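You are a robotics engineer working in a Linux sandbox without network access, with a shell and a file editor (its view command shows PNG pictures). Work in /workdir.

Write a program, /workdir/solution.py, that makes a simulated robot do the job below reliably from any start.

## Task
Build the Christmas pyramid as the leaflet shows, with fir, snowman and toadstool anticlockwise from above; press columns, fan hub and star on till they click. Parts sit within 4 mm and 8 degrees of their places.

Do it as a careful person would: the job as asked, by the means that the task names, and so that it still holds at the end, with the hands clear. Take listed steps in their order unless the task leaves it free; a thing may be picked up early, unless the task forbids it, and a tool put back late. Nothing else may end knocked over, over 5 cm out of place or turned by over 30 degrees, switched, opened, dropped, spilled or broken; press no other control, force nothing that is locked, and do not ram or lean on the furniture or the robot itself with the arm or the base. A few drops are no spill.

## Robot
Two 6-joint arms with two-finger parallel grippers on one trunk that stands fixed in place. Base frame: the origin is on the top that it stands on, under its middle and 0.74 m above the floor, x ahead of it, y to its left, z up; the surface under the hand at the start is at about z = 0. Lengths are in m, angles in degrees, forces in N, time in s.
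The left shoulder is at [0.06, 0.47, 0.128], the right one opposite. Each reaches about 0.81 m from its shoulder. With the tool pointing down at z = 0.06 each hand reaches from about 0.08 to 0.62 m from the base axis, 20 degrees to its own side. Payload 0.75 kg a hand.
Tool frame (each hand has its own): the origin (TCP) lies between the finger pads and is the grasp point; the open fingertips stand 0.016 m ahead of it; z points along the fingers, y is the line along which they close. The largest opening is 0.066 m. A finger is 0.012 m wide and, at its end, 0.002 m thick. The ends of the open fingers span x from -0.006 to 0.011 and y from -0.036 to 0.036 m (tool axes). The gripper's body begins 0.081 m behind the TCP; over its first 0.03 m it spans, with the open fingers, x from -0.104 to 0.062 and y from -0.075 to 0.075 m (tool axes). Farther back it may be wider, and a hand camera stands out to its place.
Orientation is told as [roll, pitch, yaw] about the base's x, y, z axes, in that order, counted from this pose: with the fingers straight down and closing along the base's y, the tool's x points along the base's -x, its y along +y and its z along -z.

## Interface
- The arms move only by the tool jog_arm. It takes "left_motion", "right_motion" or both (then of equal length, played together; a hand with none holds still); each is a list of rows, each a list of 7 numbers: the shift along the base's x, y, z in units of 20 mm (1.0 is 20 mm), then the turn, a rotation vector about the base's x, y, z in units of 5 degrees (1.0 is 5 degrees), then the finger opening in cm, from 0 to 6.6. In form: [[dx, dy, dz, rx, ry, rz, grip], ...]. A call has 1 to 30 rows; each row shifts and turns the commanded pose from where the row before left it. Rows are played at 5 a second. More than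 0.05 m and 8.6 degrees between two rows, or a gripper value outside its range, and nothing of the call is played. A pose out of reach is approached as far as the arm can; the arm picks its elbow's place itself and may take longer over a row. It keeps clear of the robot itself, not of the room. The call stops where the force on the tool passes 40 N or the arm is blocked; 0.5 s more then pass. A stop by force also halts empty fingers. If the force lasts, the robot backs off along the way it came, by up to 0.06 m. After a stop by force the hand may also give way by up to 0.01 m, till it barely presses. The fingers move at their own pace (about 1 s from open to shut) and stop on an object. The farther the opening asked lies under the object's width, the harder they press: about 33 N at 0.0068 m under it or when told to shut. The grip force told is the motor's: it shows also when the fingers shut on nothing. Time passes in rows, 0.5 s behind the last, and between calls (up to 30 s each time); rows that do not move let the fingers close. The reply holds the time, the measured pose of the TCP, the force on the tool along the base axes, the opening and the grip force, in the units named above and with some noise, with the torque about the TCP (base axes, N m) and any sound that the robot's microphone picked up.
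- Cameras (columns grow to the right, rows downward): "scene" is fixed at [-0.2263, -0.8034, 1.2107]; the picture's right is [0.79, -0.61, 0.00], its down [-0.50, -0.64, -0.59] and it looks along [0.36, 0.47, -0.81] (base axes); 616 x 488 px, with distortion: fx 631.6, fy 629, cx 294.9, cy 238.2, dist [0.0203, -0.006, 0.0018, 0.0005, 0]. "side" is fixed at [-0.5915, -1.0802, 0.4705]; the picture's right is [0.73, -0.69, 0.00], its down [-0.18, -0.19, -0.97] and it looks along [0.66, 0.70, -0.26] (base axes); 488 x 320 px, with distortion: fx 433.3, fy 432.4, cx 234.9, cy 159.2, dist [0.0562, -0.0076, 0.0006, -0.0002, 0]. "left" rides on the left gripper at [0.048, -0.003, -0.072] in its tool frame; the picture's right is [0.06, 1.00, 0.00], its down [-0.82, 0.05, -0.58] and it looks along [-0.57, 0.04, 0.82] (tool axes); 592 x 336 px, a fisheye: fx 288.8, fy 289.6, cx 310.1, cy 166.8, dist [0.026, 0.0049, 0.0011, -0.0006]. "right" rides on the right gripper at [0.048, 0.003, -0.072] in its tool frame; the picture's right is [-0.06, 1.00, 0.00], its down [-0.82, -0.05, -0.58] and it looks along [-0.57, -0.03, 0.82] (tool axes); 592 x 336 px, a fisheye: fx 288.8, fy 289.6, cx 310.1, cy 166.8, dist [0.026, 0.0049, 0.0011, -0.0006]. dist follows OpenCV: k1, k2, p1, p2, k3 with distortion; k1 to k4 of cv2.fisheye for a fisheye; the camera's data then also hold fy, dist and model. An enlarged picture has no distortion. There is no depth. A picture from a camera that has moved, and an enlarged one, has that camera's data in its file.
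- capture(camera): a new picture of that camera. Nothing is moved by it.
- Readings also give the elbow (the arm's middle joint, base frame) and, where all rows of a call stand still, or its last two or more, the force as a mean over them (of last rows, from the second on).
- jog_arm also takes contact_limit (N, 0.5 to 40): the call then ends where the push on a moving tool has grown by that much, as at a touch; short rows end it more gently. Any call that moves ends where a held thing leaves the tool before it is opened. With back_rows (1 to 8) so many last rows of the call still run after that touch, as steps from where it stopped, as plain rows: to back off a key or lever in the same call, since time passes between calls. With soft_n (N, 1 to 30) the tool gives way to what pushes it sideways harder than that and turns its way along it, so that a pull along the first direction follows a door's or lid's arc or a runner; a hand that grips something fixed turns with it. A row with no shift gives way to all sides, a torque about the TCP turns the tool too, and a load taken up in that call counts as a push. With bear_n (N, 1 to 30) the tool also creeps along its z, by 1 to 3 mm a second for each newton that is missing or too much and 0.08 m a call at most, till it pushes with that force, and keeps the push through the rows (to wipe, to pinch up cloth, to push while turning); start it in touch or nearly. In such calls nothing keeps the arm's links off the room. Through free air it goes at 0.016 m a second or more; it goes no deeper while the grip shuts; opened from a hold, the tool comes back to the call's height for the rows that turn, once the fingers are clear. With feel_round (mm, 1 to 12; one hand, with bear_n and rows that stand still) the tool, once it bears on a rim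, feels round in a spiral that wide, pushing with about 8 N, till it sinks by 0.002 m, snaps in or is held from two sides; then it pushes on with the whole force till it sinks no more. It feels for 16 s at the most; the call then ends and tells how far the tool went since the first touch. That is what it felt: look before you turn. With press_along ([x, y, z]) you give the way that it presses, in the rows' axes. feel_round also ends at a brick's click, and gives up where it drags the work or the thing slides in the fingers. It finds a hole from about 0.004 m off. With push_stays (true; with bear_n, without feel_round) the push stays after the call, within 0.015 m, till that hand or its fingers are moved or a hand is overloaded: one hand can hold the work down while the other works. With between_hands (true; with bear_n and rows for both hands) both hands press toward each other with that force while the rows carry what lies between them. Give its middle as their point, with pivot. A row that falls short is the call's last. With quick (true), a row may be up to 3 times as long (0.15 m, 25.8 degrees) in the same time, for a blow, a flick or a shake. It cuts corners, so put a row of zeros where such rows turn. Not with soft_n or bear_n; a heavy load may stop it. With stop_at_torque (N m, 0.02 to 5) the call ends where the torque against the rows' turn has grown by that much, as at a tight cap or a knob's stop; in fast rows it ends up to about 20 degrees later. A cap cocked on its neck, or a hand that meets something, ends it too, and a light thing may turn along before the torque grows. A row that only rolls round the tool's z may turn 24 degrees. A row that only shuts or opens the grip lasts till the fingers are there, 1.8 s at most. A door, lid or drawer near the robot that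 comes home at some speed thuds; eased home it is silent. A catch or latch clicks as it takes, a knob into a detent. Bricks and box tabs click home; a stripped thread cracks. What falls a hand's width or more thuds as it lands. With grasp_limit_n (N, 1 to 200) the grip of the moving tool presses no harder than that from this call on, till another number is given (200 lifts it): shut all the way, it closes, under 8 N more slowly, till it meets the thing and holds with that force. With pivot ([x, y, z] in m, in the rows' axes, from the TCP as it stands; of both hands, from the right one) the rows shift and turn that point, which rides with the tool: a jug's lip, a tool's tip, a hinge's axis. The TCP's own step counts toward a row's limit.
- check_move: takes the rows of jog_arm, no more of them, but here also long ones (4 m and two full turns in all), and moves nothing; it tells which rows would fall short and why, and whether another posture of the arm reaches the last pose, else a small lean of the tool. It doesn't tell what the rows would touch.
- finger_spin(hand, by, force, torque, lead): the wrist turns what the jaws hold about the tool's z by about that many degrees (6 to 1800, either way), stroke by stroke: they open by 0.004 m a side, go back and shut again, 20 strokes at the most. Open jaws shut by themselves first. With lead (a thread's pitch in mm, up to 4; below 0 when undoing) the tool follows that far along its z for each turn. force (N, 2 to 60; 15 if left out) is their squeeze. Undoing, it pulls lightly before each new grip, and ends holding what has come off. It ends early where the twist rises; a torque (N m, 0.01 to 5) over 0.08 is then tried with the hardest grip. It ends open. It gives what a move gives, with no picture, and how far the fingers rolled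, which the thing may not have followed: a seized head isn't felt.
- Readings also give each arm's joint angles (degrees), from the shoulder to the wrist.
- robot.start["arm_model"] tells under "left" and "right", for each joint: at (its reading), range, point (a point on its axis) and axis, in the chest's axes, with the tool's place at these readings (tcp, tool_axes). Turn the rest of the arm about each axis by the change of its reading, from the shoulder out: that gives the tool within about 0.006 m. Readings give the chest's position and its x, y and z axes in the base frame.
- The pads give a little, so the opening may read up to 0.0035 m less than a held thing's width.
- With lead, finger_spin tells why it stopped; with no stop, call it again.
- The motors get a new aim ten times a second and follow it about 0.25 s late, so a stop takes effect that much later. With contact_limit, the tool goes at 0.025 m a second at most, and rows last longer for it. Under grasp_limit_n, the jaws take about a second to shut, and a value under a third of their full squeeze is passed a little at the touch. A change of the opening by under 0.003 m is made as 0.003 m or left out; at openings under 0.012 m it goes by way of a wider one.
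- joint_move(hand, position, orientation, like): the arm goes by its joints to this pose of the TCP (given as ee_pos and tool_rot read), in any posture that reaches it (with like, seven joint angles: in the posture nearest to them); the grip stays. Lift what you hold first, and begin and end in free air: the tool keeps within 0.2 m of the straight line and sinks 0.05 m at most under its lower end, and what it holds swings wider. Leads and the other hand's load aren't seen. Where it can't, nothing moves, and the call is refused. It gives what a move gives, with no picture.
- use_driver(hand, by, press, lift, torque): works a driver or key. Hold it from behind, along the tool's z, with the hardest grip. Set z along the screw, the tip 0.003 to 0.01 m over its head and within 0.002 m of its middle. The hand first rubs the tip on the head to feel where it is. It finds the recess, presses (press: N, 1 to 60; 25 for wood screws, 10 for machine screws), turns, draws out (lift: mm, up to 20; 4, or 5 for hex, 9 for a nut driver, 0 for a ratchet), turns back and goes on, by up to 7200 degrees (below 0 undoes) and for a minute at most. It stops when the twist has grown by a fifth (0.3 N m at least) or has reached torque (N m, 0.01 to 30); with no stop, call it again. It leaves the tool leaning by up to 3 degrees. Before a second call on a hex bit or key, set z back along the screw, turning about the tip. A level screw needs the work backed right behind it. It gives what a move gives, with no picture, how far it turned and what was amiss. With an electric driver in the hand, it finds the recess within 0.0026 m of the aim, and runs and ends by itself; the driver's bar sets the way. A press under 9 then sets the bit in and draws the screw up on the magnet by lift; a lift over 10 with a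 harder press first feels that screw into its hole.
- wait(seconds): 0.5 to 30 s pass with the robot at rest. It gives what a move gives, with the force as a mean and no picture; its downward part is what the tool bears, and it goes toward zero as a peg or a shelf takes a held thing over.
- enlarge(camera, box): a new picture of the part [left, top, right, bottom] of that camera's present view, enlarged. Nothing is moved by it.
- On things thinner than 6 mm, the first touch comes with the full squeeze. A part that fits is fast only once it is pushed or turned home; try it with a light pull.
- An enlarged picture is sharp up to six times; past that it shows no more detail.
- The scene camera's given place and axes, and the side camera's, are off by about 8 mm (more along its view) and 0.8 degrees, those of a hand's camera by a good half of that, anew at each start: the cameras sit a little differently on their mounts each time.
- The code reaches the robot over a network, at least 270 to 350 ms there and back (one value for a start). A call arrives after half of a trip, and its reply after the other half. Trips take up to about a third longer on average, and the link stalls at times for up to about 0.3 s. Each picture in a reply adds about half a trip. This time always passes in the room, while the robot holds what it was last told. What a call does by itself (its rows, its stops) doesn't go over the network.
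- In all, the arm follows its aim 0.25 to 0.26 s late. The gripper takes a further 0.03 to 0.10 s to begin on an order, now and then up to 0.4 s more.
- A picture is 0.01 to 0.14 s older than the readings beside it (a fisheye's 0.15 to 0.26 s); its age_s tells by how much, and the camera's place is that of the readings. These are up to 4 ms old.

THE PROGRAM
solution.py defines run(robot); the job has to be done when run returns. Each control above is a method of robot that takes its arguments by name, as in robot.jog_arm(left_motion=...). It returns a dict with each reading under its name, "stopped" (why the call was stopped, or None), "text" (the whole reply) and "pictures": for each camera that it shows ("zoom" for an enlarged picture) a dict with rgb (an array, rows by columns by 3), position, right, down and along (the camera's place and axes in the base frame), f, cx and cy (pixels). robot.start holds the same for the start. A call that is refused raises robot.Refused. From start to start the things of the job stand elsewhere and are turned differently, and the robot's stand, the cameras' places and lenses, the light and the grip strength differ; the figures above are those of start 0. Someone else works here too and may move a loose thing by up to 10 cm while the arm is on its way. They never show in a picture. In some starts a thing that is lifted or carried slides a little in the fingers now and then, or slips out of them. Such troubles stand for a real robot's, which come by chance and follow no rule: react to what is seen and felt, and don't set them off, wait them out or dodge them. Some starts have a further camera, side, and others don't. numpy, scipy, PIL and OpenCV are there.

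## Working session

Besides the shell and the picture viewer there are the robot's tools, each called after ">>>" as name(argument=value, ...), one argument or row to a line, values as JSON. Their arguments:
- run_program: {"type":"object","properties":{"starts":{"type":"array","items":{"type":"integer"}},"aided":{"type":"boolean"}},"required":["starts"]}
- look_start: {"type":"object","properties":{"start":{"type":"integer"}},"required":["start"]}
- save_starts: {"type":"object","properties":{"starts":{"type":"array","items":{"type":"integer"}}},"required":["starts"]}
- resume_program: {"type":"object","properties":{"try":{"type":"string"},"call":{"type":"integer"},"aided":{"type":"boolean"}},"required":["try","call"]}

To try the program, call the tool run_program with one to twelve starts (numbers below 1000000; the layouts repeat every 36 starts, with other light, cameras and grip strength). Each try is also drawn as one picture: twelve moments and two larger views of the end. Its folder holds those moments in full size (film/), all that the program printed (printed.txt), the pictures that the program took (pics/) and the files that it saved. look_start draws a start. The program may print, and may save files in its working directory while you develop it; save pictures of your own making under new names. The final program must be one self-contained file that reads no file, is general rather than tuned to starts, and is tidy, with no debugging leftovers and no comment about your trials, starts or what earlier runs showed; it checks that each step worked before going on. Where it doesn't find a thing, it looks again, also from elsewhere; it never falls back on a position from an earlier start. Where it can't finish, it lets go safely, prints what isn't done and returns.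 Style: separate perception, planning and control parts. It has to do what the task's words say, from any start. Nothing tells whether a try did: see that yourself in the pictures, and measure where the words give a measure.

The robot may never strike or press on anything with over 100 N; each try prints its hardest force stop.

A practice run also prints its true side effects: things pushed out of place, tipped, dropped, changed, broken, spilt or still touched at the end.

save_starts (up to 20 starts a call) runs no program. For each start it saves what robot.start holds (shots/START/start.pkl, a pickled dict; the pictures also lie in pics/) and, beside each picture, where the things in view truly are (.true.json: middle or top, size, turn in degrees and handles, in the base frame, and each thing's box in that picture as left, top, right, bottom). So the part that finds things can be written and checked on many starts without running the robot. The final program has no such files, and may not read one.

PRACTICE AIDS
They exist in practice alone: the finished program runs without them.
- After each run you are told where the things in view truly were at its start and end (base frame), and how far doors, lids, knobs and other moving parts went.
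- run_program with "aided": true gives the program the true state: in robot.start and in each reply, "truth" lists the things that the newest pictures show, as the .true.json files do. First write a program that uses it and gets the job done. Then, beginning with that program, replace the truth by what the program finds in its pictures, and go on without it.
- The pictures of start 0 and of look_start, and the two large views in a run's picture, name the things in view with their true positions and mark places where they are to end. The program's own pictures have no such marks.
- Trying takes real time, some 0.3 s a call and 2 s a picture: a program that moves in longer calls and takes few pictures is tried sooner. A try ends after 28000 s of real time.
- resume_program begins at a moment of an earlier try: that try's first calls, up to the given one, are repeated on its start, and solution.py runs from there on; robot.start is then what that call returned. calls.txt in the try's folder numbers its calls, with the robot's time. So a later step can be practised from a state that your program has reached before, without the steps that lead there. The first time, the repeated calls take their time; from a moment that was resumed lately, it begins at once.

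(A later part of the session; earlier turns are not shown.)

```bash
cd /workdir; ls; wc -l src/*.py dev/*.py
```

```text
dev
pics
runs
shots
solution.py
src
start0
tools
    12 src/00_head.py
    90 src/10_maths.py
    91 src/20_mesh.py
   184 src/30_shapes.py
    61 src/35_paints.py
   247 src/40_vision.py
   131 src/45_detect.py
    89 src/50_chain.py
   180 src/55_space.py
    89 src/58_calibration.py
   130 src/70_arm.py
   131 src/75_bench.py
    90 dev/base0.py
    21 dev/c1.py
    31 dev/c2.py
     9 dev/c3.py
    21 dev/c4.py
    21 dev/c5.py
    22 dev/d1.py
     8 dev/d2.py
    27 dev/eng.py
    58 dev/ex.py
    29 dev/f_base.py
    22 dev/f_base2.py
    42 dev/f_finger.py
    29 dev/f_finger2.py
    30 dev/f_lathes.py
    52 dev/f_rest.py
    13 dev/f_vane.py
    11 dev/gmm.py
    46 dev/harness.py
     6 dev/k1.py
     9 dev/p1.py
    32 dev/s0.py
    32 dev/shapefit.py
    10 dev/t1.py
    18 dev/t2.py
     5 dev/t3.py
  2129 total
```

```bash
cd /workdir; cat src/00_head.py src/10_maths.py src/20_mesh.py src/30_shapes.py
```

```text
"""Builds the Christmas pyramid with two arms, in the order of the leaflet."""

from collections import namedtuple
from functools import cached_property

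import cv2
import numpy as np
from scipy.spatial import ConvexHull
from scipy.spatial.distance import cdist
from scipy.spatial.transform import Rotation


# ----------------------------------------------------------------------------
# Geometry
# ----------------------------------------------------------------------------

MM = 0.001
DEG = np.pi / 180
EX, EY, EZ = np.eye(3)
TOOL_DOWN = np.diag([-1.0, 1.0, -1.0])


def unit(v):
    v = np.asarray(v, float)
    return v / (np.linalg.norm(v, axis=-1, keepdims=True) + 1e-12)


def norm(v):
    return float(np.linalg.norm(v))


def wrap(angle, period=2 * np.pi):
    return (angle + period / 2) % period - period / 2


def skew(v):
    return np.array([[0, -v[2], v[1]], [v[2], 0, -v[0]], [-v[1], v[0], 0.0]])


def rot(vector):
    """Rotation matrix of a rotation vector."""
    return cv2.Rodrigues(np.asarray(vector, float))[0]


def rotvec(matrix):
    return Rotation.from_matrix(matrix).as_rotvec()


def turn_between(a, b):
    """The shortest rotation that takes direction a to direction b."""
    a, b = unit(a), unit(b)
    axis = np.cross(a, b)
    if norm(axis) < 1e-9:
        axis = np.cross(a, EX if abs(a[0]) < 0.9 else EY)
    return rot(unit(axis) * np.arccos(np.clip(a @ b, -1, 1)))


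def angle_between(a, b):
    return float(np.arccos(np.clip(unit(a) @ unit(b), -1, 1)))


def frame(rotation=None, origin=(0, 0, 0)):
    pose = np.eye(4)
    if rotation is not None:
        pose[:3, :3] = rotation
    pose[:3, 3] = origin
    return pose


def upright(origin, yaw=0.0):
    return frame(rot(EZ * yaw), origin)


def heading(pose):
    return float(np.arctan2(pose[1, 0], pose[0, 0]))


def inverse(pose):
    return frame(pose[:3, :3].T, -pose[:3, :3].T @ pose[:3, 3])


def apply(pose, points):
    return np.asarray(points, float) @ pose[:3, :3].T + pose[:3, 3]


def shifted(pose, shift):
    return frame(pose[:3, :3], pose[:3, 3] + shift)


def nudged(pose, twist):
    """The pose shifted by twist[:3] and turned about its origin by twist[3:]."""
    return frame(rot(twist[3:]) @ pose[:3, :3], pose[:3, 3] + twist[:3])


def twist_between(start, end):
    return np.r_[end[:3, 3] - start[:3, 3], rotvec(end[:3, :3] @ start[:3, :3].T)]


def polar(radius, angle, z=0.0):
    return np.array([radius * np.cos(angle), radius * np.sin(angle), z])


# ----------------------------------------------------------------------------
# Perception: solid models
# ----------------------------------------------------------------------------

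TABLE, WOOD, PALE, BROWN, GOLD, STEEL, WHITE, RED, GREEN, BLACK, HOLLOW = range(11)


class Mesh:
    """A closed skin lofted over rings (mm); a ring of one point is an apex."""

    def __init__(self, rings, paints, closed=False):
        rings = [np.atleast_2d(np.asarray(ring, float)) for ring in rings]
        count = max(len(ring) for ring in rings)
        first = np.cumsum([0] + [len(ring) for ring in rings])
        index = [first[i] + np.arange(count) % len(ring) for i, ring in enumerate(rings)]
        if closed:
            index.append(index[0])
        faces, paint = [], []
        for low, high, colour in zip(index, index[1:], np.broadcast_to(paints, len(index) - 1)):
            for face in (np.c_[low, np.roll(low, -1), np.roll(high, -1)],
                         np.c_[low, np.roll(high, -1), high]):
                if len(set(face[0])) == 3:
                    faces.append(face)
                    paint.append(np.full(count, colour))
        self.verts = np.vstack(rings) * MM
        self.faces = np.vstack(faces)
        self.paint = np.concatenate(paint)
        a, b, c = self.verts[self.faces.T]
        if np.sum(np.cross(a, b) * c) < 0:
            self.faces = self.faces[:, ::-1]
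            a, c = c, a
        self.normals = unit(np.cross(b - a, c - a))
        self.centre = (self.verts.min(0) + self.verts.max(0)) / 2
        self.radius = np.linalg.norm(self.verts - self.centre, axis=1).max()
        halves = np.sort(np.stack([self.faces, np.roll(self.faces, -1, 1)], 2).reshape(-1, 2), 1)
        order = np.lexsort(halves.T)
        self.edges = halves[order[::2]]
        self.sides = (order // 3).reshape(-1, 2)
        left, right = self.sides.T
        bent = np.sum(self.normals[left] * self.normals[right], 1) < np.cos(33 * DEG)
        self.marked = bent | (self.paint[left] != self.paint[right])

    def facing(self, eye):
        return np.sum(self.normals * (eye - self.verts[self.faces[:, 0]]), 1) > 0

    def visible_edges(self, eye):
        """Vertex pairs of the outline and of the creases that face the eye."""
        left, right = self.facing(eye)[self.sides.T]
        return self.edges[(left != right) | (left & self.marked)]

    def cast(self, eye, rays):
        """Indices of the rays that hit, with the distance and the face of each hit."""
        towards = self.centre - eye
        near = np.flatnonzero(towards @ towards - np.maximum(rays @ towards, 0) ** 2 < self.radius ** 2)
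        front = np.flatnonzero(self.facing(eye)) if len(near) else []
        if len(front) == 0:
            return near[:0], np.zeros(0), near[:0]
        a, b, c = self.verts[self.faces[front].T] - eye
        beams = rays[near].astype(np.float32)
        inside = np.ones((len(near), len(front)), bool)
        for p, q in ((a, b), (b, c), (c, a)):
            inside &= beams @ unit(np.cross(p, q)).astype(np.float32).T <= 0
        ray, face = np.nonzero(inside)
        normal = self.normals[front[face]]
        depth = np.sum(normal * a[face], 1) / np.minimum(np.sum(normal * rays[near[ray]], 1), -1e-9)
        order = np.lexsort((depth, ray))
        nearest = order[np.diff(ray[order], prepend=-1) != 0]
        return near[ray[nearest]], depth[nearest], front[face[nearest]]


def lathe(profile, paints, at=(0, 0, 0), sides=24, closed=False):
    """A turned piece from its (radius, height) profile."""
    angles = np.arange(sides) * 2 * np.pi / sides
    circle = np.c_[np.cos(angles), np.sin(angles), np.zeros(sides)]
    return Mesh([(circle * r if r else 0) + EZ * z + at for r, z in profile], paints, closed)


def loft(rings, paint, place=np.eye(4)):
    """A piece with flat ends over convex rings."""
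    rings = [apply(place, ring) for ring in rings]
    return Mesh([rings[0].mean(0)] + rings + [rings[-1].mean(0)], paint)


def oblong(x0, x1, y0, y1, z):
    return np.array([[x0, y0, z], [x1, y0, z], [x1, y1, z], [x0, y1, z]], float)


def block(x0, x1, y0, y1, z0, z1, paint, place=np.eye(4)):
    return loft([oblong(x0, x1, y0, y1, z0), oblong(x0, x1, y0, y1, z1)], paint, place)



def surface_points(meshes, spacing):
    """Points on the skin of a body, about that far apart."""
    found = []
    for mesh in meshes:
        corners = mesh.verts[mesh.faces]
        longest = np.linalg.norm(corners - np.roll(corners, 1, 1), axis=2).max(1)
        steps = np.ceil(longest / spacing).astype(int)
        for count in np.unique(steps):
            shares = [(i, j, count - i - j) for i in range(count + 1) for j in range(count + 1 - i)]
            found.append((np.array(shares) / count @ corners[steps == count]).reshape(-1, 3))
    points = np.vstack(found)
    points = points[np.argsort(-np.linalg.norm(points - points.mean(0), axis=1))]
    cells = np.floor(points / spacing + 0.5).astype(int) @ [1, 1000, 1000000]
    return points[np.unique(cells, return_index=True)[1]]


class Kind:
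    """A sort of thing: its shape, its symmetry about z (0 for round) and its telling paint."""

    def __init__(self, name, meshes, folds, paint, usual_down=-EZ):
        self.name, self.meshes, self.folds, self.paint = name, meshes, folds, paint
        self.verts = np.vstack([mesh.verts for mesh in meshes])
        low, high = self.verts.min(0), self.verts.max(0)
        self.box = np.vstack([oblong(low[0], high[0], low[1], high[1], z) for z in (low[2], high[2])])
        self.middle = (low + high) / 2
        self.radius = np.linalg.norm(self.verts - self.middle, axis=1).max()
        self.usual_down, self.weight = unit(usual_down), 0.0

    @cached_property
    def fine(self):
        return surface_points(self.meshes, max(2 * MM, self.radius / 30))

    @cached_property
    def coarse(self):
        return surface_points(self.meshes, max(8 * MM, self.radius / 14))

    @cached_property
    def rests(self):
        """The poses in which it lies still on the plane z = 0, the usual one first."""
        corners = np.vstack([mesh.verts[mesh.faces] for mesh in self.meshes])
        centre = np.average(corners.sum(1) / 4, 0, np.linalg.det(corners))
        hull = ConvexHull(self.verts - centre)
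        downs = []
        for plane in hull.equations[np.argsort(hull.equations[:, :3] @ -self.usual_down)]:
            down = plane[:3]
            tipped = unit(down + [turn_between(EZ, down) @ polar(0.14, k * 30 * DEG) for k in range(12)])
            apart = [min(angle_between(rot(EZ * turn) @ down, other) for turn in self.turns) for other in downs]
            if (hull.points @ tipped.T).max(0).min() > -plane[3] - 0.05 * MM and min(apart, default=9) > 25 * DEG:
                downs.append(down)
        return [frame(turn_between(down, -EZ), EZ * (self.verts @ down).max()) for down in downs]

    @property
    def turns(self):
        """The turns about its z that leave it as it was."""
        return np.linspace(0, 2 * np.pi, self.folds or 24, endpoint=False)


def thirds(radius, z=0.0, first=0.0):
    return [polar(radius, first + k * 120 * DEG, z) for k in range(3)]


def peg(radius, bottom, top, paint, at=(0, 0, 0)):
    return lathe([(0, bottom), (radius, bottom), (radius, top - 1), (radius - 0.9, top), (0, top)], paint, at, 14)


def ring(inner, outer, height, paint, at=(0, 0, 0)):
    return lathe([(inner, 0), (outer, 0), (outer, height), (inner, height)], paint, at, closed=True)


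def base_meshes():
    top = 24.3
    cup = [(0, top), (16.9, top), (16.9, 27.2), (10.1, 27.2), (10.1, 40), (7.04, 40), (7.04, 27.2), (0, 27.2)]
    return ([lathe([(0, 0), (100, 0), (105, 7), (105, 14.7), (100.26, top), (0, top)], BROWN, sides=60),
             lathe([(0, top), (12.9, top), (12.9, 28.1), (0, 28.1)], GOLD), peg(2.5, 28.1, 45, STEEL)]
            + [peg(3.9, top, 36.8, WOOD, at) for at in thirds(68.5)]
            + [lathe(cup, [GOLD] * 5 + [HOLLOW] * 2, at) for at in thirds(83.41, first=60 * DEG)])


def turntable_meshes():
    spindle = [(0, 7.2), (8.87, 7.2), (8.87, 23.3), (6.47, 28.6), (6.47, 92.9), (3.87, 97.3),
               (3, 97.3), (3, 133.5), (1.7, 135), (0, 135)]
    return ([lathe([(0, 0), (51.66, 0), (51.66, 6.5), (51.17, 7.2), (0, 7.2)], [RED] * 3 + [WHITE], sides=48),
             lathe(spindle, [WOOD] * 6 + [STEEL] * 3, sides=18)]
            + [peg(2.9, 7.2, 17.3, WOOD, at) for at in thirds(34)])


def yoke_meshes():
    return ([ring(3.83, 14.27, 10.7, GREEN)] + [ring(4.45, 11.58, 10.7, GREEN, at) for at in thirds(68.6)]
            + [block(10, 60.6, -6.6, 6.6, 0.3, 10.3, GREEN, upright((0, 0, 0), k * 120 * DEG)) for k in range(3)])


def hub_meshes():
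    sockets = [upright((0, 0, 0), k * 60 * DEG) for k in range(6)]
    return ([lathe([(0, 0), (28.65, 0), (28.65, 19.86), (27.71, 21), (0, 21)], RED, sides=36), peg(3.5, 21, 30.8, WOOD)]
            + [block(12.91, 25.68, -5.2, 5.2, 20, 21.02, HOLLOW, socket) for socket in sockets])


def vane_meshes():
    half = [(25.9, 9.95), (71, 22.05), (76.7, 21.2), (81, 18.2), (87.7, 7.7)]
    blade = half + [(89.3, 0)] + [(x, -y) for x, y in half[::-1]]
    return [block(-5, 31.5, -4.9, 4.9, 0, 12, WOOD), block(-5, 5, -4, 4, -16, 0, WOOD),
            loft([[(x, y, z) for x, y in blade] for z in (-1.25, 1.25)], WOOD, frame(rot(EX * 30 * DEG), (0, 0, 6)))]


def star_meshes():
    collar = [(0, 12), (3.73, 12), (3.73, 1), (4.73, 0), (8.95, 0), (8.95, 13.15), (5.1, 17.7), (3.5, 29), (0, 29)]
    angles, radii = np.arange(10) * 36 * DEG, np.tile([18.88, 8.78], 5)
    rims = [np.c_[radii * np.sin(angles), np.full(10, y), 33.73 + radii * np.cos(angles)] for y in (-2.28, 2.28)]
    return [lathe(collar, [HOLLOW] * 2 + [GOLD] * 6), Mesh([(0, -5, 33.73)] + rims + [(0, 5, 33.73)], GOLD)]


def rack_meshes():
    return [block(-79, 79, -54, 54, 0, 18.5, PALE)]


def tray_meshes():
    return [block(-32, 32, -99.5, 99.5, 0, 30, PALE)] + [
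        block(x - 5.7, x + 5.7, y - 4.6, y + 4.6, 29.8, 30.02, HOLLOW) for x in (-19.5, 19.5) for y in (-69.7, 0, 69.7)]


def leaflet_meshes():
    outline = [(0, 0), (142, 266), (146, 264), (200, 0)]
    return [loft([[(x, y, z) for x, z in outline] for y in (-210, 210)], WHITE)]


BASE = Kind("base", base_meshes(), 3, BROWN)
TURNTABLE = Kind("turntable", turntable_meshes(), 3, WHITE)
FIR = Kind("fir", [lathe([(0, 0), (8.83, 0), (8.83, 12.85), (13.87, 12.85), (6.27, 26.76), (10.88, 26.76),
                          (4.38, 39.65), (7.88, 39.65), (1, 54.5), (0, 54.5)], [HOLLOW] * 2 + [GREEN] * 7)], 0, GREEN)
SNOWMAN = Kind("snowman", [lathe([(0, 0), (10.2, 0), (13.44, 11.06), (11.63, 19.5), (8.92, 24.84), (8.9, 26.77),
                                  (9.36, 31.66), (7.2, 39.25), (10.86, 39.25), (10.86, 40.7), (6.9, 40.7),
                                  (6.9, 51.64), (0, 51.64)], [WHITE] * 4 + [RED] + [WHITE] * 2 + [BLACK] * 5)], 0, WHITE)
TOADSTOOL = Kind("toadstool", [lathe([(0, 0), (9, 0), (9, 24.8), (13.91, 24.8), (14, 28.4), (10.52, 36.8), (3.3, 41),
                                      (0, 41)], [WHITE] * 2 + [RED] * 5)], 0, RED)
COLUMN = Kind("column", [lathe([(0, 0), (10.87, 0), (10.87, 15.9), (6.9, 20.25), (9.23, 24.86), (6.9, 29.76),
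                                (9.04, 47.6), (6.94, 78), (9.19, 82.76), (6.94, 87.73), (9.9, 91.87), (9.9, 104.8),
                                (3.9, 104.8), (3.9, 115.9), (2.2, 118), (0, 118)],
                               [WOOD] * 3 + [RED] * 2 + [WOOD] * 2 + [RED] * 2 + [WOOD] * 6, sides=20)], 0, WOOD)
TAPER = Kind("taper", [lathe([(0, 0), (6.87, 0), (6.87, 59.5), (1.95, 67.4), (0, 67.4)], RED, sides=20)], 0, RED)
YOKE = Kind("yoke", yoke_meshes(), 3, GREEN)
HUB = Kind("hub", hub_meshes(), 6, RED)
VANE = Kind("vane", vane_meshes(), 1, WOOD, usual_down=(0.2, 0.6, -0.77))
STAR = Kind("star", star_meshes(), 2, GOLD, usual_down=(0, -1, 0.15))
RACK = Kind("rack", rack_meshes(), 2, PALE)
TRAY = Kind("tray", tray_meshes(), 2, PALE)
LEAFLET = Kind("leaflet", leaflet_meshes(), 1, WHITE)

SLOTS = {COLUMN: [upright(np.array([x, y, 18.5]) * MM) for x in (-55, 0, 55) for y in (-28, 28)],
         TAPER: [upright(np.array([x, y, 6.0]) * MM) for x in (-55, 0, 55) for y in (-28, 28)],
         VANE: [upright(np.array([side * 19.5, y, 30.5]) * MM, (1 - side) * 90 * DEG)
                for y in (-69.7, 0, 69.7) for side in (-1, 1)]}

WIDEST = 0.066

# The gripper as six-sided pieces in the tool's frame; a finger's y counts from its inner tip.
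FINGER_RINGS = [oblong(-1.2, 9, 0, 1.9, 16.3), oblong(-17, 18.6, 4, 20.5, -30), oblong(-28, 28, 5, 26, -50),
                oblong(-24, 24, 5, 26, -75)]
FINGER = [np.vstack(pair) * MM for pair in zip(FINGER_RINGS, FINGER_RINGS[1:])]
PALM = [np.vstack([oblong(x0, x1, -y, y, z0), oblong(x0, x1, -y, y, z1)]) * MM for x0, x1, y, z0, z1 in
        [(-23, 23, 78, -104, -71), (37, 67, 14, -97, -67), (-108, 40, 28, -144, -90), (-38, 38, 38, -230, -100)]]
FINGER_MESHES = {side: [loft([ring * [1, side, 1] for ring in FINGER_RINGS], BLACK)] for side in (1, -1)}


def finger_bodies(tool, gap):
    """Both fingers as bodies that can hide things from a camera."""
    return [(meshes, tool @ frame(None, EY * side * gap / 2)) for side, meshes in FINGER_MESHES.items()]


class Thing:
    """A thing at the pose where it was last seen."""

    def __init__(self, kind, pose, quality=1.0):
        self.kind, self.pose, self.quality = kind, pose, quality

    @property
    def body(self):
        return self.kind.meshes, self.pose

    @property
    def middle(self):
        return apply(self.pose, self.kind.middle)
```

```bash
cd /workdir; cat src/35_paints.py src/40_vision.py src/45_detect.py
```

```text
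# ----------------------------------------------------------------------------
# Perception: paints
# ----------------------------------------------------------------------------

# A tone is log red/green, log blue/green and log brightness, less the camera's tint.
# Each paint has a few typical tones (shaded, lit, glaring): share, mean and spread.
PAINT_TONES = {
    TABLE: [(0.2, -0.05, 0.05, 4.7, 0.03, 0.03, 0.25), (0.72, -0.05, 0.05, 5.1, 0.022, 0.024, 0.18),
            (0.08, -0.025, 0.02, 5.37, 0.02, 0.02, 0.1)],
    WOOD: [(0.1, 0.3, -0.39, 4.3, 0.06, 0.06, 0.25), (0.25, 0.22, -0.31, 4.75, 0.045, 0.045, 0.23),
           (0.35, 0.14, -0.26, 5.2, 0.03, 0.035, 0.16), (0.3, 0.09, -0.2, 5.37, 0.035, 0.045, 0.11)],
    PALE: [(0.2, 0.15, -0.21, 4.5, 0.05, 0.055, 0.25), (0.35, 0.12, -0.2, 5.05, 0.03, 0.03, 0.2),
           (0.45, 0.08, -0.16, 5.33, 0.03, 0.035, 0.12)],
    BROWN: [(0.25, 0.34, -0.27, 4.35, 0.04, 0.04, 0.25), (0.55, 0.32, -0.25, 4.77, 0.03, 0.035, 0.15),
            (0.2, 0.26, -0.19, 4.9, 0.04, 0.04, 0.13)],
    GOLD: [(0.25, 0.38, -0.72, 4.35, 0.08, 0.11, 0.25), (0.5, 0.21, -0.6, 4.96, 0.055, 0.08, 0.21),
           (0.25, 0.05, -0.28, 5.38, 0.05, 0.16, 0.14)],
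    STEEL: [(0.6, 0.0, 0.0, 4.7, 0.04, 0.04, 0.35), (0.4, 0.05, -0.08, 5.1, 0.06, 0.08, 0.25)],
    WHITE: [(0.3, 0.05, -0.06, 5.0, 0.035, 0.035, 0.28), (0.7, 0.01, -0.025, 5.5, 0.028, 0.03, 0.11)],
    RED: [(0.25, 0.66, 0.01, 4.1, 0.14, 0.05, 0.25), (0.5, 0.9, -0.06, 4.45, 0.14, 0.05, 0.25),
          (0.25, 0.42, -0.03, 5.05, 0.17, 0.035, 0.23)],
    GREEN: [(0.75, -0.33, -0.3, 4.3, 0.07, 0.07, 0.33), (0.25, -0.13, -0.14, 4.85, 0.06, 0.06, 0.4)],
    BLACK: [(1.0, 0.04, -0.03, 3.8, 0.035, 0.04, 0.28)],
    HOLLOW: [(0.4, 0.47, -0.5, 3.85, 0.07, 0.09, 0.2), (0.4, 0.27, -0.2, 3.95, 0.08, 0.09, 0.27),
             (0.2, 0.45, -0.03, 3.7, 0.15, 0.06, 0.25)]}
TONE_LOW, TONE_STEP, TONE_COUNT = np.array([-0.9, -1.3, 2.7]), np.array([0.025, 0.025, 0.1]), np.array([100, 68, 32])


def tones(rgb):
    logs = np.log(cv2.GaussianBlur(rgb.astype(np.float32), (0, 0), 0.8) + 14)
    return np.dstack([logs[..., 0] - logs[..., 1], logs[..., 2] - logs[..., 1], logs.mean(2)])


def shade_numbers(tone):
    """The number of the cell that each tone falls in."""
    cells = np.clip((tone - np.float32(TONE_LOW)) / np.float32(TONE_STEP), 0, np.float32(TONE_COUNT - 1)).astype(np.int32)
    return (cells[..., 0] * int(TONE_COUNT[1]) + cells[..., 1]) * int(TONE_COUNT[2]) + cells[..., 2]


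def likeness_table():
    """How well each cell of tones suits each paint, relative to the paint that suits it best."""
    cells = (np.indices(TONE_COUNT).reshape(3, -1).T + 0.5) * TONE_STEP + TONE_LOW
    density = np.zeros((len(PAINT_TONES), len(cells)), np.float32)
    for paint, typical in PAINT_TONES.items():
        for share, *values in typical:
            distance = np.sum(((cells - values[:3]) / values[3:]) ** 2, 1)
            density[paint] += share / np.prod(values[3:]) / (1 + distance / 6) ** 4.5
    return np.sqrt(density / density.max(0))


LIKENESS = likeness_table()


def table_tint(pictures):
    """A camera's tint: how the table's tone in these pictures differs from its usual one."""
    tone = np.vstack([tones(rgb[::3, ::3]).reshape(-1, 3) for rgb in pictures])
    tone = tone[tone[:, 2] > 4.3]
    blueness = tone[:, 1] - tone[:, 0]
    return np.median(tone[blueness > np.percentile(blueness, 55)], 0) - (-0.05, 0.05, 5.1)


# ----------------------------------------------------------------------------
# Perception: pictures, and the fit of a model's edges to them
# ----------------------------------------------------------------------------

class Lens:
    """Projection of a pinhole, a radially distorted or a fisheye camera."""

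    def __init__(self, picture):
        self.focal = np.array([picture["f"], picture.get("fy", picture["f"])], float)
        self.centre = np.array([picture["cx"], picture["cy"]], float)
        self.model = picture.get("model")
        self.dist = picture.get("dist")
        self.size = np.array(picture["rgb"].shape[1::-1])

    def _stretch(self, radius):
        k, square = self.dist, radius * radius
        if self.model == "fisheye":
            return 1 + square * (k[0] + square * (k[1] + square * (k[2] + square * k[3])))
        return 1 + square * (k[0] + square * k[1]) if self.model else np.ones_like(radius)

    def project(self, points):
        points = np.atleast_2d(points)
        aside = np.hypot(points[:, 0], points[:, 1]) + 1e-12
        if self.model == "fisheye":
            radius = np.minimum(np.arctan2(aside, points[:, 2]), 1.8)
        else:
            radius = np.minimum(aside / np.maximum(points[:, 2], 1e-6), 2.5)
        return points[:, :2] * (radius * self._stretch(radius) / aside)[:, None] * self.focal + self.centre

    def rays(self, pixels):
        flat = (np.atleast_2d(pixels) - self.centre) / self.focal
        seen = np.hypot(flat[:, 0], flat[:, 1]) + 1e-12
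        radius = seen
        for _ in range(6 if self.model else 0):
            radius = seen / self._stretch(radius)
        angle = radius if self.model == "fisheye" else np.arctan(radius)
        return np.c_[flat * (np.sin(angle) / seen)[:, None], np.cos(angle)]

    def shows(self, pixels, margin=0):
        return np.all((pixels >= margin) & (pixels <= self.size - 1 - margin), axis=-1)


def told_pose(picture):
    """The camera pose that comes with a picture."""
    u, _, v = np.linalg.svd(np.c_[picture["right"], picture["down"], picture["along"]])
    return frame(u @ v, picture["position"])


def sample(image, pixels):
    pixels = pixels.astype(np.float32)
    return cv2.remap(image, pixels[..., 0], pixels[..., 1], cv2.INTER_LINEAR, borderMode=cv2.BORDER_REPLICATE)


class View:
    """A picture with the pose of its camera and the bodies that ride with that camera."""

    def __init__(self, picture, pose, tint=(0, 0, 0)):
        self.rgb, self.lens, self.pose, self.riders = picture["rgb"], Lens(picture), pose, []
        self.set_tint(tint)

    def set_tint(self, tint):
        tone = tones(self.rgb) - np.asarray(tint, np.float32)
        self.tone = (tone * 1000).astype(np.int16)
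        self.shade = shade_numbers(tone)

    def likeness(self, paint):
        return LIKENESS[paint][self.shade]

    @property
    def eye(self):
        return self.pose[:3, 3]

    def project(self, points):
        return self.lens.project(apply(inverse(self.pose), np.atleast_2d(points)))

    def rays(self, pixels):
        return self.lens.rays(pixels) @ self.pose[:3, :3].T

    def on_level(self, pixels, height):
        rays = self.rays(pixels)
        return self.eye + rays * ((height - self.eye[2]) / np.minimum(rays[:, 2:], -0.02))

    def scale(self, point):
        """Pixels per metre at a point."""
        return self.lens.focal[0] / norm(point - self.eye)

    def covered(self, bodies):
        """A mask of where these bodies, and those that ride with the camera, lie in the picture."""
        mask = np.zeros(self.shade.shape, np.uint8)
        for meshes, pose in list(bodies) + self.riders:
            for mesh in meshes:
                pixels = np.clip(self.project(apply(pose, mesh.verts)), -3000, 3000)
                cv2.fillConvexPoly(mask, cv2.convexHull(pixels.astype(np.int32)), 1)
        return mask

    def cast(self, pixels, bodies):
        """Distance, paint, normal and body number of what each pixel would show."""
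        rays = self.rays(pixels)
        depth = np.full(len(rays), 9.0)
        paint = np.full(len(rays), TABLE)
        normal = np.zeros((len(rays), 3))
        owner = np.full(len(rays), -1)
        for number, (meshes, pose) in enumerate(bodies):
            eye, beams = apply(inverse(pose), self.eye), rays @ pose[:3, :3]
            for mesh in meshes:
                hit, distance, face = mesh.cast(eye, beams)
                nearer = distance < depth[hit]
                hit, face = hit[nearer], face[nearer]
                depth[hit], paint[hit], owner[hit] = distance[nearer], mesh.paint[face], number
                normal[hit] = mesh.normals[face] @ pose[:3, :3].T
        return depth, paint, normal, owner


class Outline:
    """Points along the edges that a body would show in a view, with the paints on both sides."""

    def __init__(self, view, meshes, pose, scenery=(), most=450):
        eye = apply(inverse(pose), view.eye)
        ends = np.vstack([mesh.verts[mesh.visible_edges(eye)] for mesh in meshes])
        tips = view.project(apply(pose, ends.reshape(-1, 3))).reshape(-1, 2, 2)
        span = np.clip(tips, -30, view.lens.size + 30)
        length = np.linalg.norm(tips[:, 1] - tips[:, 0], axis=1)
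        length *= np.all(np.abs(span[:, 1] - span[:, 0]) + (span[:, 0] == tips[:, 0]) > 0, 1)
        total = np.cumsum(np.minimum(length, 900))
        spacing = max(2.5, total[-1] / most / 1.5)
        marks = np.arange(spacing / 2, total[-1], spacing)
        edge = np.searchsorted(total, marks)
        share = ((total[edge] - marks) / np.minimum(length[edge], 900))[:, None]
        points = ends[edge, 0] * share + ends[edge, 1] * (1 - share)
        world = apply(pose, points)
        pixels = view.project(world)
        along = unit(view.project(apply(pose, points + 1e-4 * unit(ends[edge, 1] - ends[edge, 0]))) - pixels)
        across = np.c_[-along[:, 1], along[:, 0]]
        bodies = [(meshes, pose)] + list(scenery) + view.riders
        probes = np.vstack([pixels, pixels - 1.6 * across, pixels + 1.6 * across])
        depth, paint, normal, owner = (np.stack(np.split(x, 3)) for x in view.cast(probes, bodies))
        keep = view.lens.shows(pixels, 3) & (depth[0] > np.linalg.norm(world - view.eye, axis=1) - 0.6 * MM)
        keep &= (owner[1] == 0) | (owner[2] == 0)
        self.step = np.abs(depth[1] - depth[2]) > 3 * MM + 8 / view.scale(pose[:3, 3])
        keep &= (paint[1] != paint[2]) | self.step | (np.sum(normal[1] * normal[2], 1) < 0.8)
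        self.view, self.step, self.source = view, self.step[keep], (edge[keep], share[keep])
        self.points, self.pixels, self.across = points[keep], pixels[keep], across[keep]
        self.paint, self.own = paint[1:, keep], owner[1:, keep] == 0
        self.plain = self.paint[0] != self.paint[1]

    def __len__(self):
        return len(self.points)

    def _suits(self, pixels, side):
        """Likeness of the pixels (one row a point) to the paint expected on that side."""
        x, y = np.moveaxis(np.clip(np.rint(pixels), 0, self.view.lens.size - 1).astype(int), -1, 0)
        value = LIKENESS[self.paint[side][:, None], self.view.shade[y, x]]
        floor = np.where(self.own[side], 0.04, 0.2)[:, None]
        return floor + (1 - floor) * value

    def find_edges(self, reach):
        """Offsets and merits of the likeliest picture edges on the normal of each point."""
        offsets = np.arange(-reach - 2, reach + 3.0)
        line = self.pixels[:, None] + self.across[:, None] * offsets[:, None]
        along = np.c_[self.across[:, 1], -self.across[:, 0]][:, None]
        tone = sum(sample(self.view.tone, line + k * along) for k in (-1.3, 0, 1.3)) / 3000
        weights = np.where(self.plain[:, None], [1.0, 1.0, 0.6], [0.3, 0.3, 1.0])[:, None]
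        slope = np.linalg.norm((tone[:, 2:] - tone[:, :-2]) * weights, axis=2)
        before, here, after = slope[:, :-2], slope[:, 1:-1], slope[:, 2:]
        peak = (here >= before) & (here > after)
        place = offsets[2:-2] + 0.5 * (after - before) / np.maximum(2 * here - before - after, 1e-6) * peak
        spots = self.pixels[:, None] + self.across[:, None] * place[..., None]
        merit = peak * here ** 2 / (here ** 2 + 0.07 ** 2) * self.view.lens.shows(spots, 2)
        merit *= self._suits(spots - 2.5 * self.across[:, None], 0) * self._suits(spots + 2.5 * self.across[:, None], 1)
        best = np.argsort(-merit, 1)[:, :8]
        return np.take_along_axis(place, best, 1), np.take_along_axis(merit, best, 1)

    def best_shift(self, reach):
        """The shift in the picture that suits the paints best, and its score."""
        step = max(1.0, reach / 16)
        grid = np.arange(-reach, reach + 0.1, step)
        shifts = np.stack(np.meshgrid(grid, grid), -1).reshape(-1, 2)
        score = np.zeros(len(shifts))
        spots = self.pixels[:, None] + shifts
        for depth in (0.8 * step + 1, 2 * step + 2):
            offset = depth * self.across[:, None]
            score += (self._suits(spots - offset, 0) * self._suits(spots + offset, 1))[self.plain].sum(0)
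        score *= (1 - 0.1 * np.sum(shifts ** 2, 1) / reach ** 2) / (2 * max(self.plain.sum(), 1))
        return shifts[score.argmax()], score.max()

    def misfit(self, pose):
        """Offset of each point along its normal at another pose, and its rate with a twist."""
        world = apply(pose, self.points)
        pixels = self.view.project(world)
        rate = np.stack([np.sum((self.view.project(world + 1e-5 * axis) - pixels) * self.across, 1)
                         for axis in np.eye(3)], 1) / 1e-5
        return np.sum((pixels - self.pixels) * self.across, 1), np.c_[rate, np.cross(world - pose[:3, 3], rate)]


def spread(shift, tilt, spin=None, rise=None):
    """Information matrix of a pose that is known within these limits (m, degrees)."""
    sigma = [shift, shift, shift if rise is None else rise, tilt * DEG, tilt * DEG,
             (tilt if spin is None else spin) * DEG]
    return np.diag(1 / np.square(sigma))


Fit = namedtuple("Fit", "pose information quality count")
NO_FIT = Fit(None, np.zeros((6, 6)), 0.0, 0)


def fit_body(views, meshes, guess, prior, scenery=(), reach=3 * MM, start=None, most=450):
    """Refine the pose of a body till its edges lie on those of the pictures."""
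    pose = guess if start is None else start
    for sharpen in (1, 0.35, 0):
        tracks = []
        for view in views:
            outline = Outline(view, meshes, pose, scenery, most)
            if len(outline) >= 8:
                scale = view.scale(apply(pose, outline.points.mean(0)))
                width = float(np.clip(sharpen * reach * scale, 3, 60))
                tracks.append((outline, width, 0.7 + 0.07 * MM * scale, *outline.find_edges(int(width) + 2)))
        if not tracks:
            return NO_FIT
        for narrow in (0.6, 0.5, 0.4, 0.3, 0.25, 0.2, 0.2):
            information, pull, hits = np.zeros((6, 6)), np.zeros(6), []
            for outline, width, blur, places, merits in tracks:
                offset, rate = outline.misfit(pose)
                sigma = max(narrow * width, blur)
                errors = places - offset[:, None]
                votes = merits * np.exp(-0.5 * (errors / sigma) ** 2)
                weight = 1 / (votes.sum(1) + 0.12) / (4 * sigma ** 2)
                information += rate.T @ (rate * (weight * votes.sum(1))[:, None])
                pull += rate.T @ (weight * (votes * errors).sum(1))
                hit = (merits * np.exp(-0.5 * (errors / (1.5 * blur)) ** 2)).max(1)
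                hits.append(np.c_[np.minimum(hit / 0.4, 1), np.where(outline.plain, 1, 0.25)])
            pose = nudged(pose, np.linalg.solve(information + prior, pull - prior @ twist_between(guess, pose)))
    hits = np.vstack(hits)
    return Fit(pose, information, float(np.average(hits[:, 0], weights=hits[:, 1])), len(hits))


def slide_to_match(view, meshes, pose, reach, scenery=(), level=False):
    """Shift a pose across the line of sight (or on its level) to where the paints suit best."""
    outline = Outline(view, meshes, pose, scenery, most=160)
    if outline.plain.sum() < 8:
        return pose, 0.0
    middle = apply(pose, outline.points.mean(0))
    shift, score = outline.best_shift(max(3.0, reach * view.scale(middle)))
    pixel = view.project(middle) + shift
    moved = view.on_level(pixel, middle[2]) if level else view.eye + view.rays(pixel) * norm(middle - view.eye)
    return shifted(pose, moved[0] - middle), score


# ----------------------------------------------------------------------------
# Perception: finding things
# ----------------------------------------------------------------------------

GOOD_FIT = 0.5


def bodies_near(things, kind, pose):
    """The bodies that could hide a thing at this pose, or be seen behind it."""
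    middle = apply(pose, kind.middle)
    return [thing.body for thing in things if norm(thing.middle - middle) < thing.kind.radius + kind.radius + 0.12]


def best_views(views, kind, pose, count):
    """The views that show most of a thing at this pose."""
    points = apply(pose, kind.coarse[::max(1, len(kind.coarse) // 30)])
    worth = []
    for view in views:
        pixels = view.project(points)
        shown = view.lens.shows(pixels) & (view.cast(pixels, view.riders)[3] < 0)
        worth.append(shown.mean() ** 2 * view.scale(points.mean(0)))
    return [views[i] for i in np.argsort(worth)[::-1][:count] if worth[i] > 0.1 * max(worth)]


def resting(kind, shift=0.02):
    """What is known beforehand of a thing that lies level."""
    return spread(shift, 1.0, 20 if kind.folds else 0.1, rise=1.5 * MM)


def settle(views, kind, guess, things, prior=None, reach=None):
    """Fit a thing to the views that show it best."""
    prior = resting(kind) if prior is None else prior
    return fit_body(best_views(views, kind, guess, 3), kind.meshes, guess, prior, bodies_near(things, kind, guess),
                    reach or max(6 * MM, 0.1 * kind.radius), most=260)


def patches(view, kind, things, most=8):
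    """Pixels in the middle of patches of a kind's paint that no known thing accounts for."""
    size = kind.radius * view.scale(view.on_level(view.lens.size / 2, 0)[0]) / 2
    open_ = 1 - cv2.dilate(view.covered(thing.body for thing in things), np.ones((9, 9), np.uint8))
    table = view.likeness(TABLE)
    paint = (np.maximum(view.likeness(kind.paint) - 0.6 * table - 0.3, 0) * open_)[::2, ::2]
    weight = cv2.GaussianBlur(paint, (0, 0), max(1.0, 0.45 * size)) * cv2.blur(table[::2, ::2], (int(4 * size) + 3,) * 2)
    peaks = np.argwhere((weight == cv2.dilate(weight, np.ones((int(size) | 1,) * 2, np.uint8))) & (weight > 0.006))
    return sorted(((weight[y, x], (2.0 * x, 2.0 * y)) for y, x in peaks), reverse=True)[:most]


def poses_at(view, pixel, kind, rests, things):
    """The poses, out of these rests at all turns, that suit a patch best."""
    matches = []
    for rest in rests:
        middle = apply(rest, kind.middle)
        place = view.on_level(pixel, middle[2])[0] * [1, 1, 0]
        folds = kind.folds if abs(rest[2, 2]) > 0.99 else 1
        for yaw in np.arange(0, 360 / folds, 15) * DEG if folds else [0.0]:
            pose = upright(place, yaw) @ shifted(rest, -middle * [1, 1, 0])
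            matches.append(slide_to_match(view, kind.meshes, pose, 0.7 * kind.radius,
                                          bodies_near(things, kind, pose), level=True))
    return [pose for pose, score in sorted(matches, key=lambda match: -match[1])[:2] if score > 0.2]


def find(views, kind, things, count=1, rests=None, within=None, prior=None):
    """Up to so many more things of a kind in these views, the best fit first."""
    rests = kind.rests[:1] if rests is None else rests
    seeds = [(weight, view, pixel) for view in views for weight, pixel in patches(view, kind, things)]
    found, tried = [], []
    for _, view, pixel in sorted(seeds, key=lambda seed: -seed[0]):
        place = view.on_level(pixel, apply(rests[0], kind.middle)[2])[0]
        sure = [thing for thing in found if thing.quality > 0.72]
        if len(sure) >= count or len(tried) >= 6 + 3 * count:
            break
        if (within and not within(place) or sum(norm(place - other) < kind.radius for other in tried) >= 2
                or any(norm(place - thing.middle) < 0.7 * kind.radius for thing in sure)):
            continue
        tried.append(place)
        for guess in poses_at(view, pixel, kind, rests, things + sure):
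            fit = settle(views, kind, guess, things + sure, prior)
            if fit.quality > GOOD_FIT:
                found = distinct(found + [Thing(kind, fit.pose, fit.quality)])
            if fit.quality > 0.72:
                break
    return found[:count]


def distinct(things):
    """Of things that take up the same room, the one that fits best."""
    kept = []
    for thing in sorted(things, key=lambda thing: -thing.quality):
        points = apply(thing.pose, thing.kind.coarse)
        if all(np.mean(cdist(points, apply(other.pose, other.kind.coarse)).min(1) < 7 * MM) < 0.3 for other in kept):
            kept.append(thing)
    return kept


def find_in_holder(views, kind, holder, things):
    """The things of a kind that stand in their places on a rack or tray."""
    found = []
    for slot in SLOTS[kind]:
        guess = holder.pose @ slot
        fit = settle(views, kind, guess, things, spread(2 * MM, 2, 5 if kind.folds else 0.1, 1 * MM), 3 * MM)
        if fit.quality > GOOD_FIT:
            found.append(Thing(kind, fit.pose, fit.quality))
    return distinct(found)


def find_leaflet(views):
    """The leaflet, by the long straight front that it makes on the table."""
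    cell = 5 * MM
    grid = np.mgrid[0.2:0.8:cell, -0.6:0.6:cell, 0:1].reshape(3, -1).T
    votes, looks = np.zeros(len(grid)), np.zeros(len(grid))
    for view in views:
        pixels = view.project(grid)
        shown = np.flatnonzero(view.lens.shows(pixels))
        x, y = pixels[shown].astype(int).T
        free = 1 - view.covered([])[y, x]
        votes[shown] += free * (2 * view.likeness(TABLE)[y, x] - 1)
        looks[shown] += free
    plan = (votes / np.maximum(looks, 1)).reshape(120, -1)

    def mean_of(x0, x1, y0, y1):
        means = cv2.blur(plan, (y1 - y0, x1 - x0), borderType=cv2.BORDER_CONSTANT)
        return np.roll(means, (-(x0 + x1) // 2, -(y0 + y1) // 2), (0, 1))

    parts = np.array([mean_of(-4, 0, -42, 42), -mean_of(0, 14, -42, 42), mean_of(-1, 5, 43, 49), mean_of(-1, 5, -49, -43),
                      -mean_of(0, 6, 36, 42), -mean_of(0, 6, -42, -36)])
    score = parts.sum(0) + 2 * parts.min(0)
    guess = upright(grid[score.argmax()])
    fit = fit_body(best_views(views, LEAFLET, guess, 4), LEAFLET.meshes, guess, spread(0.01, 0.1, 2, 0.2 * MM), reach=0.01)
    return Thing(LEAFLET, fit.pose if fit.count else guess, fit.quality)
```

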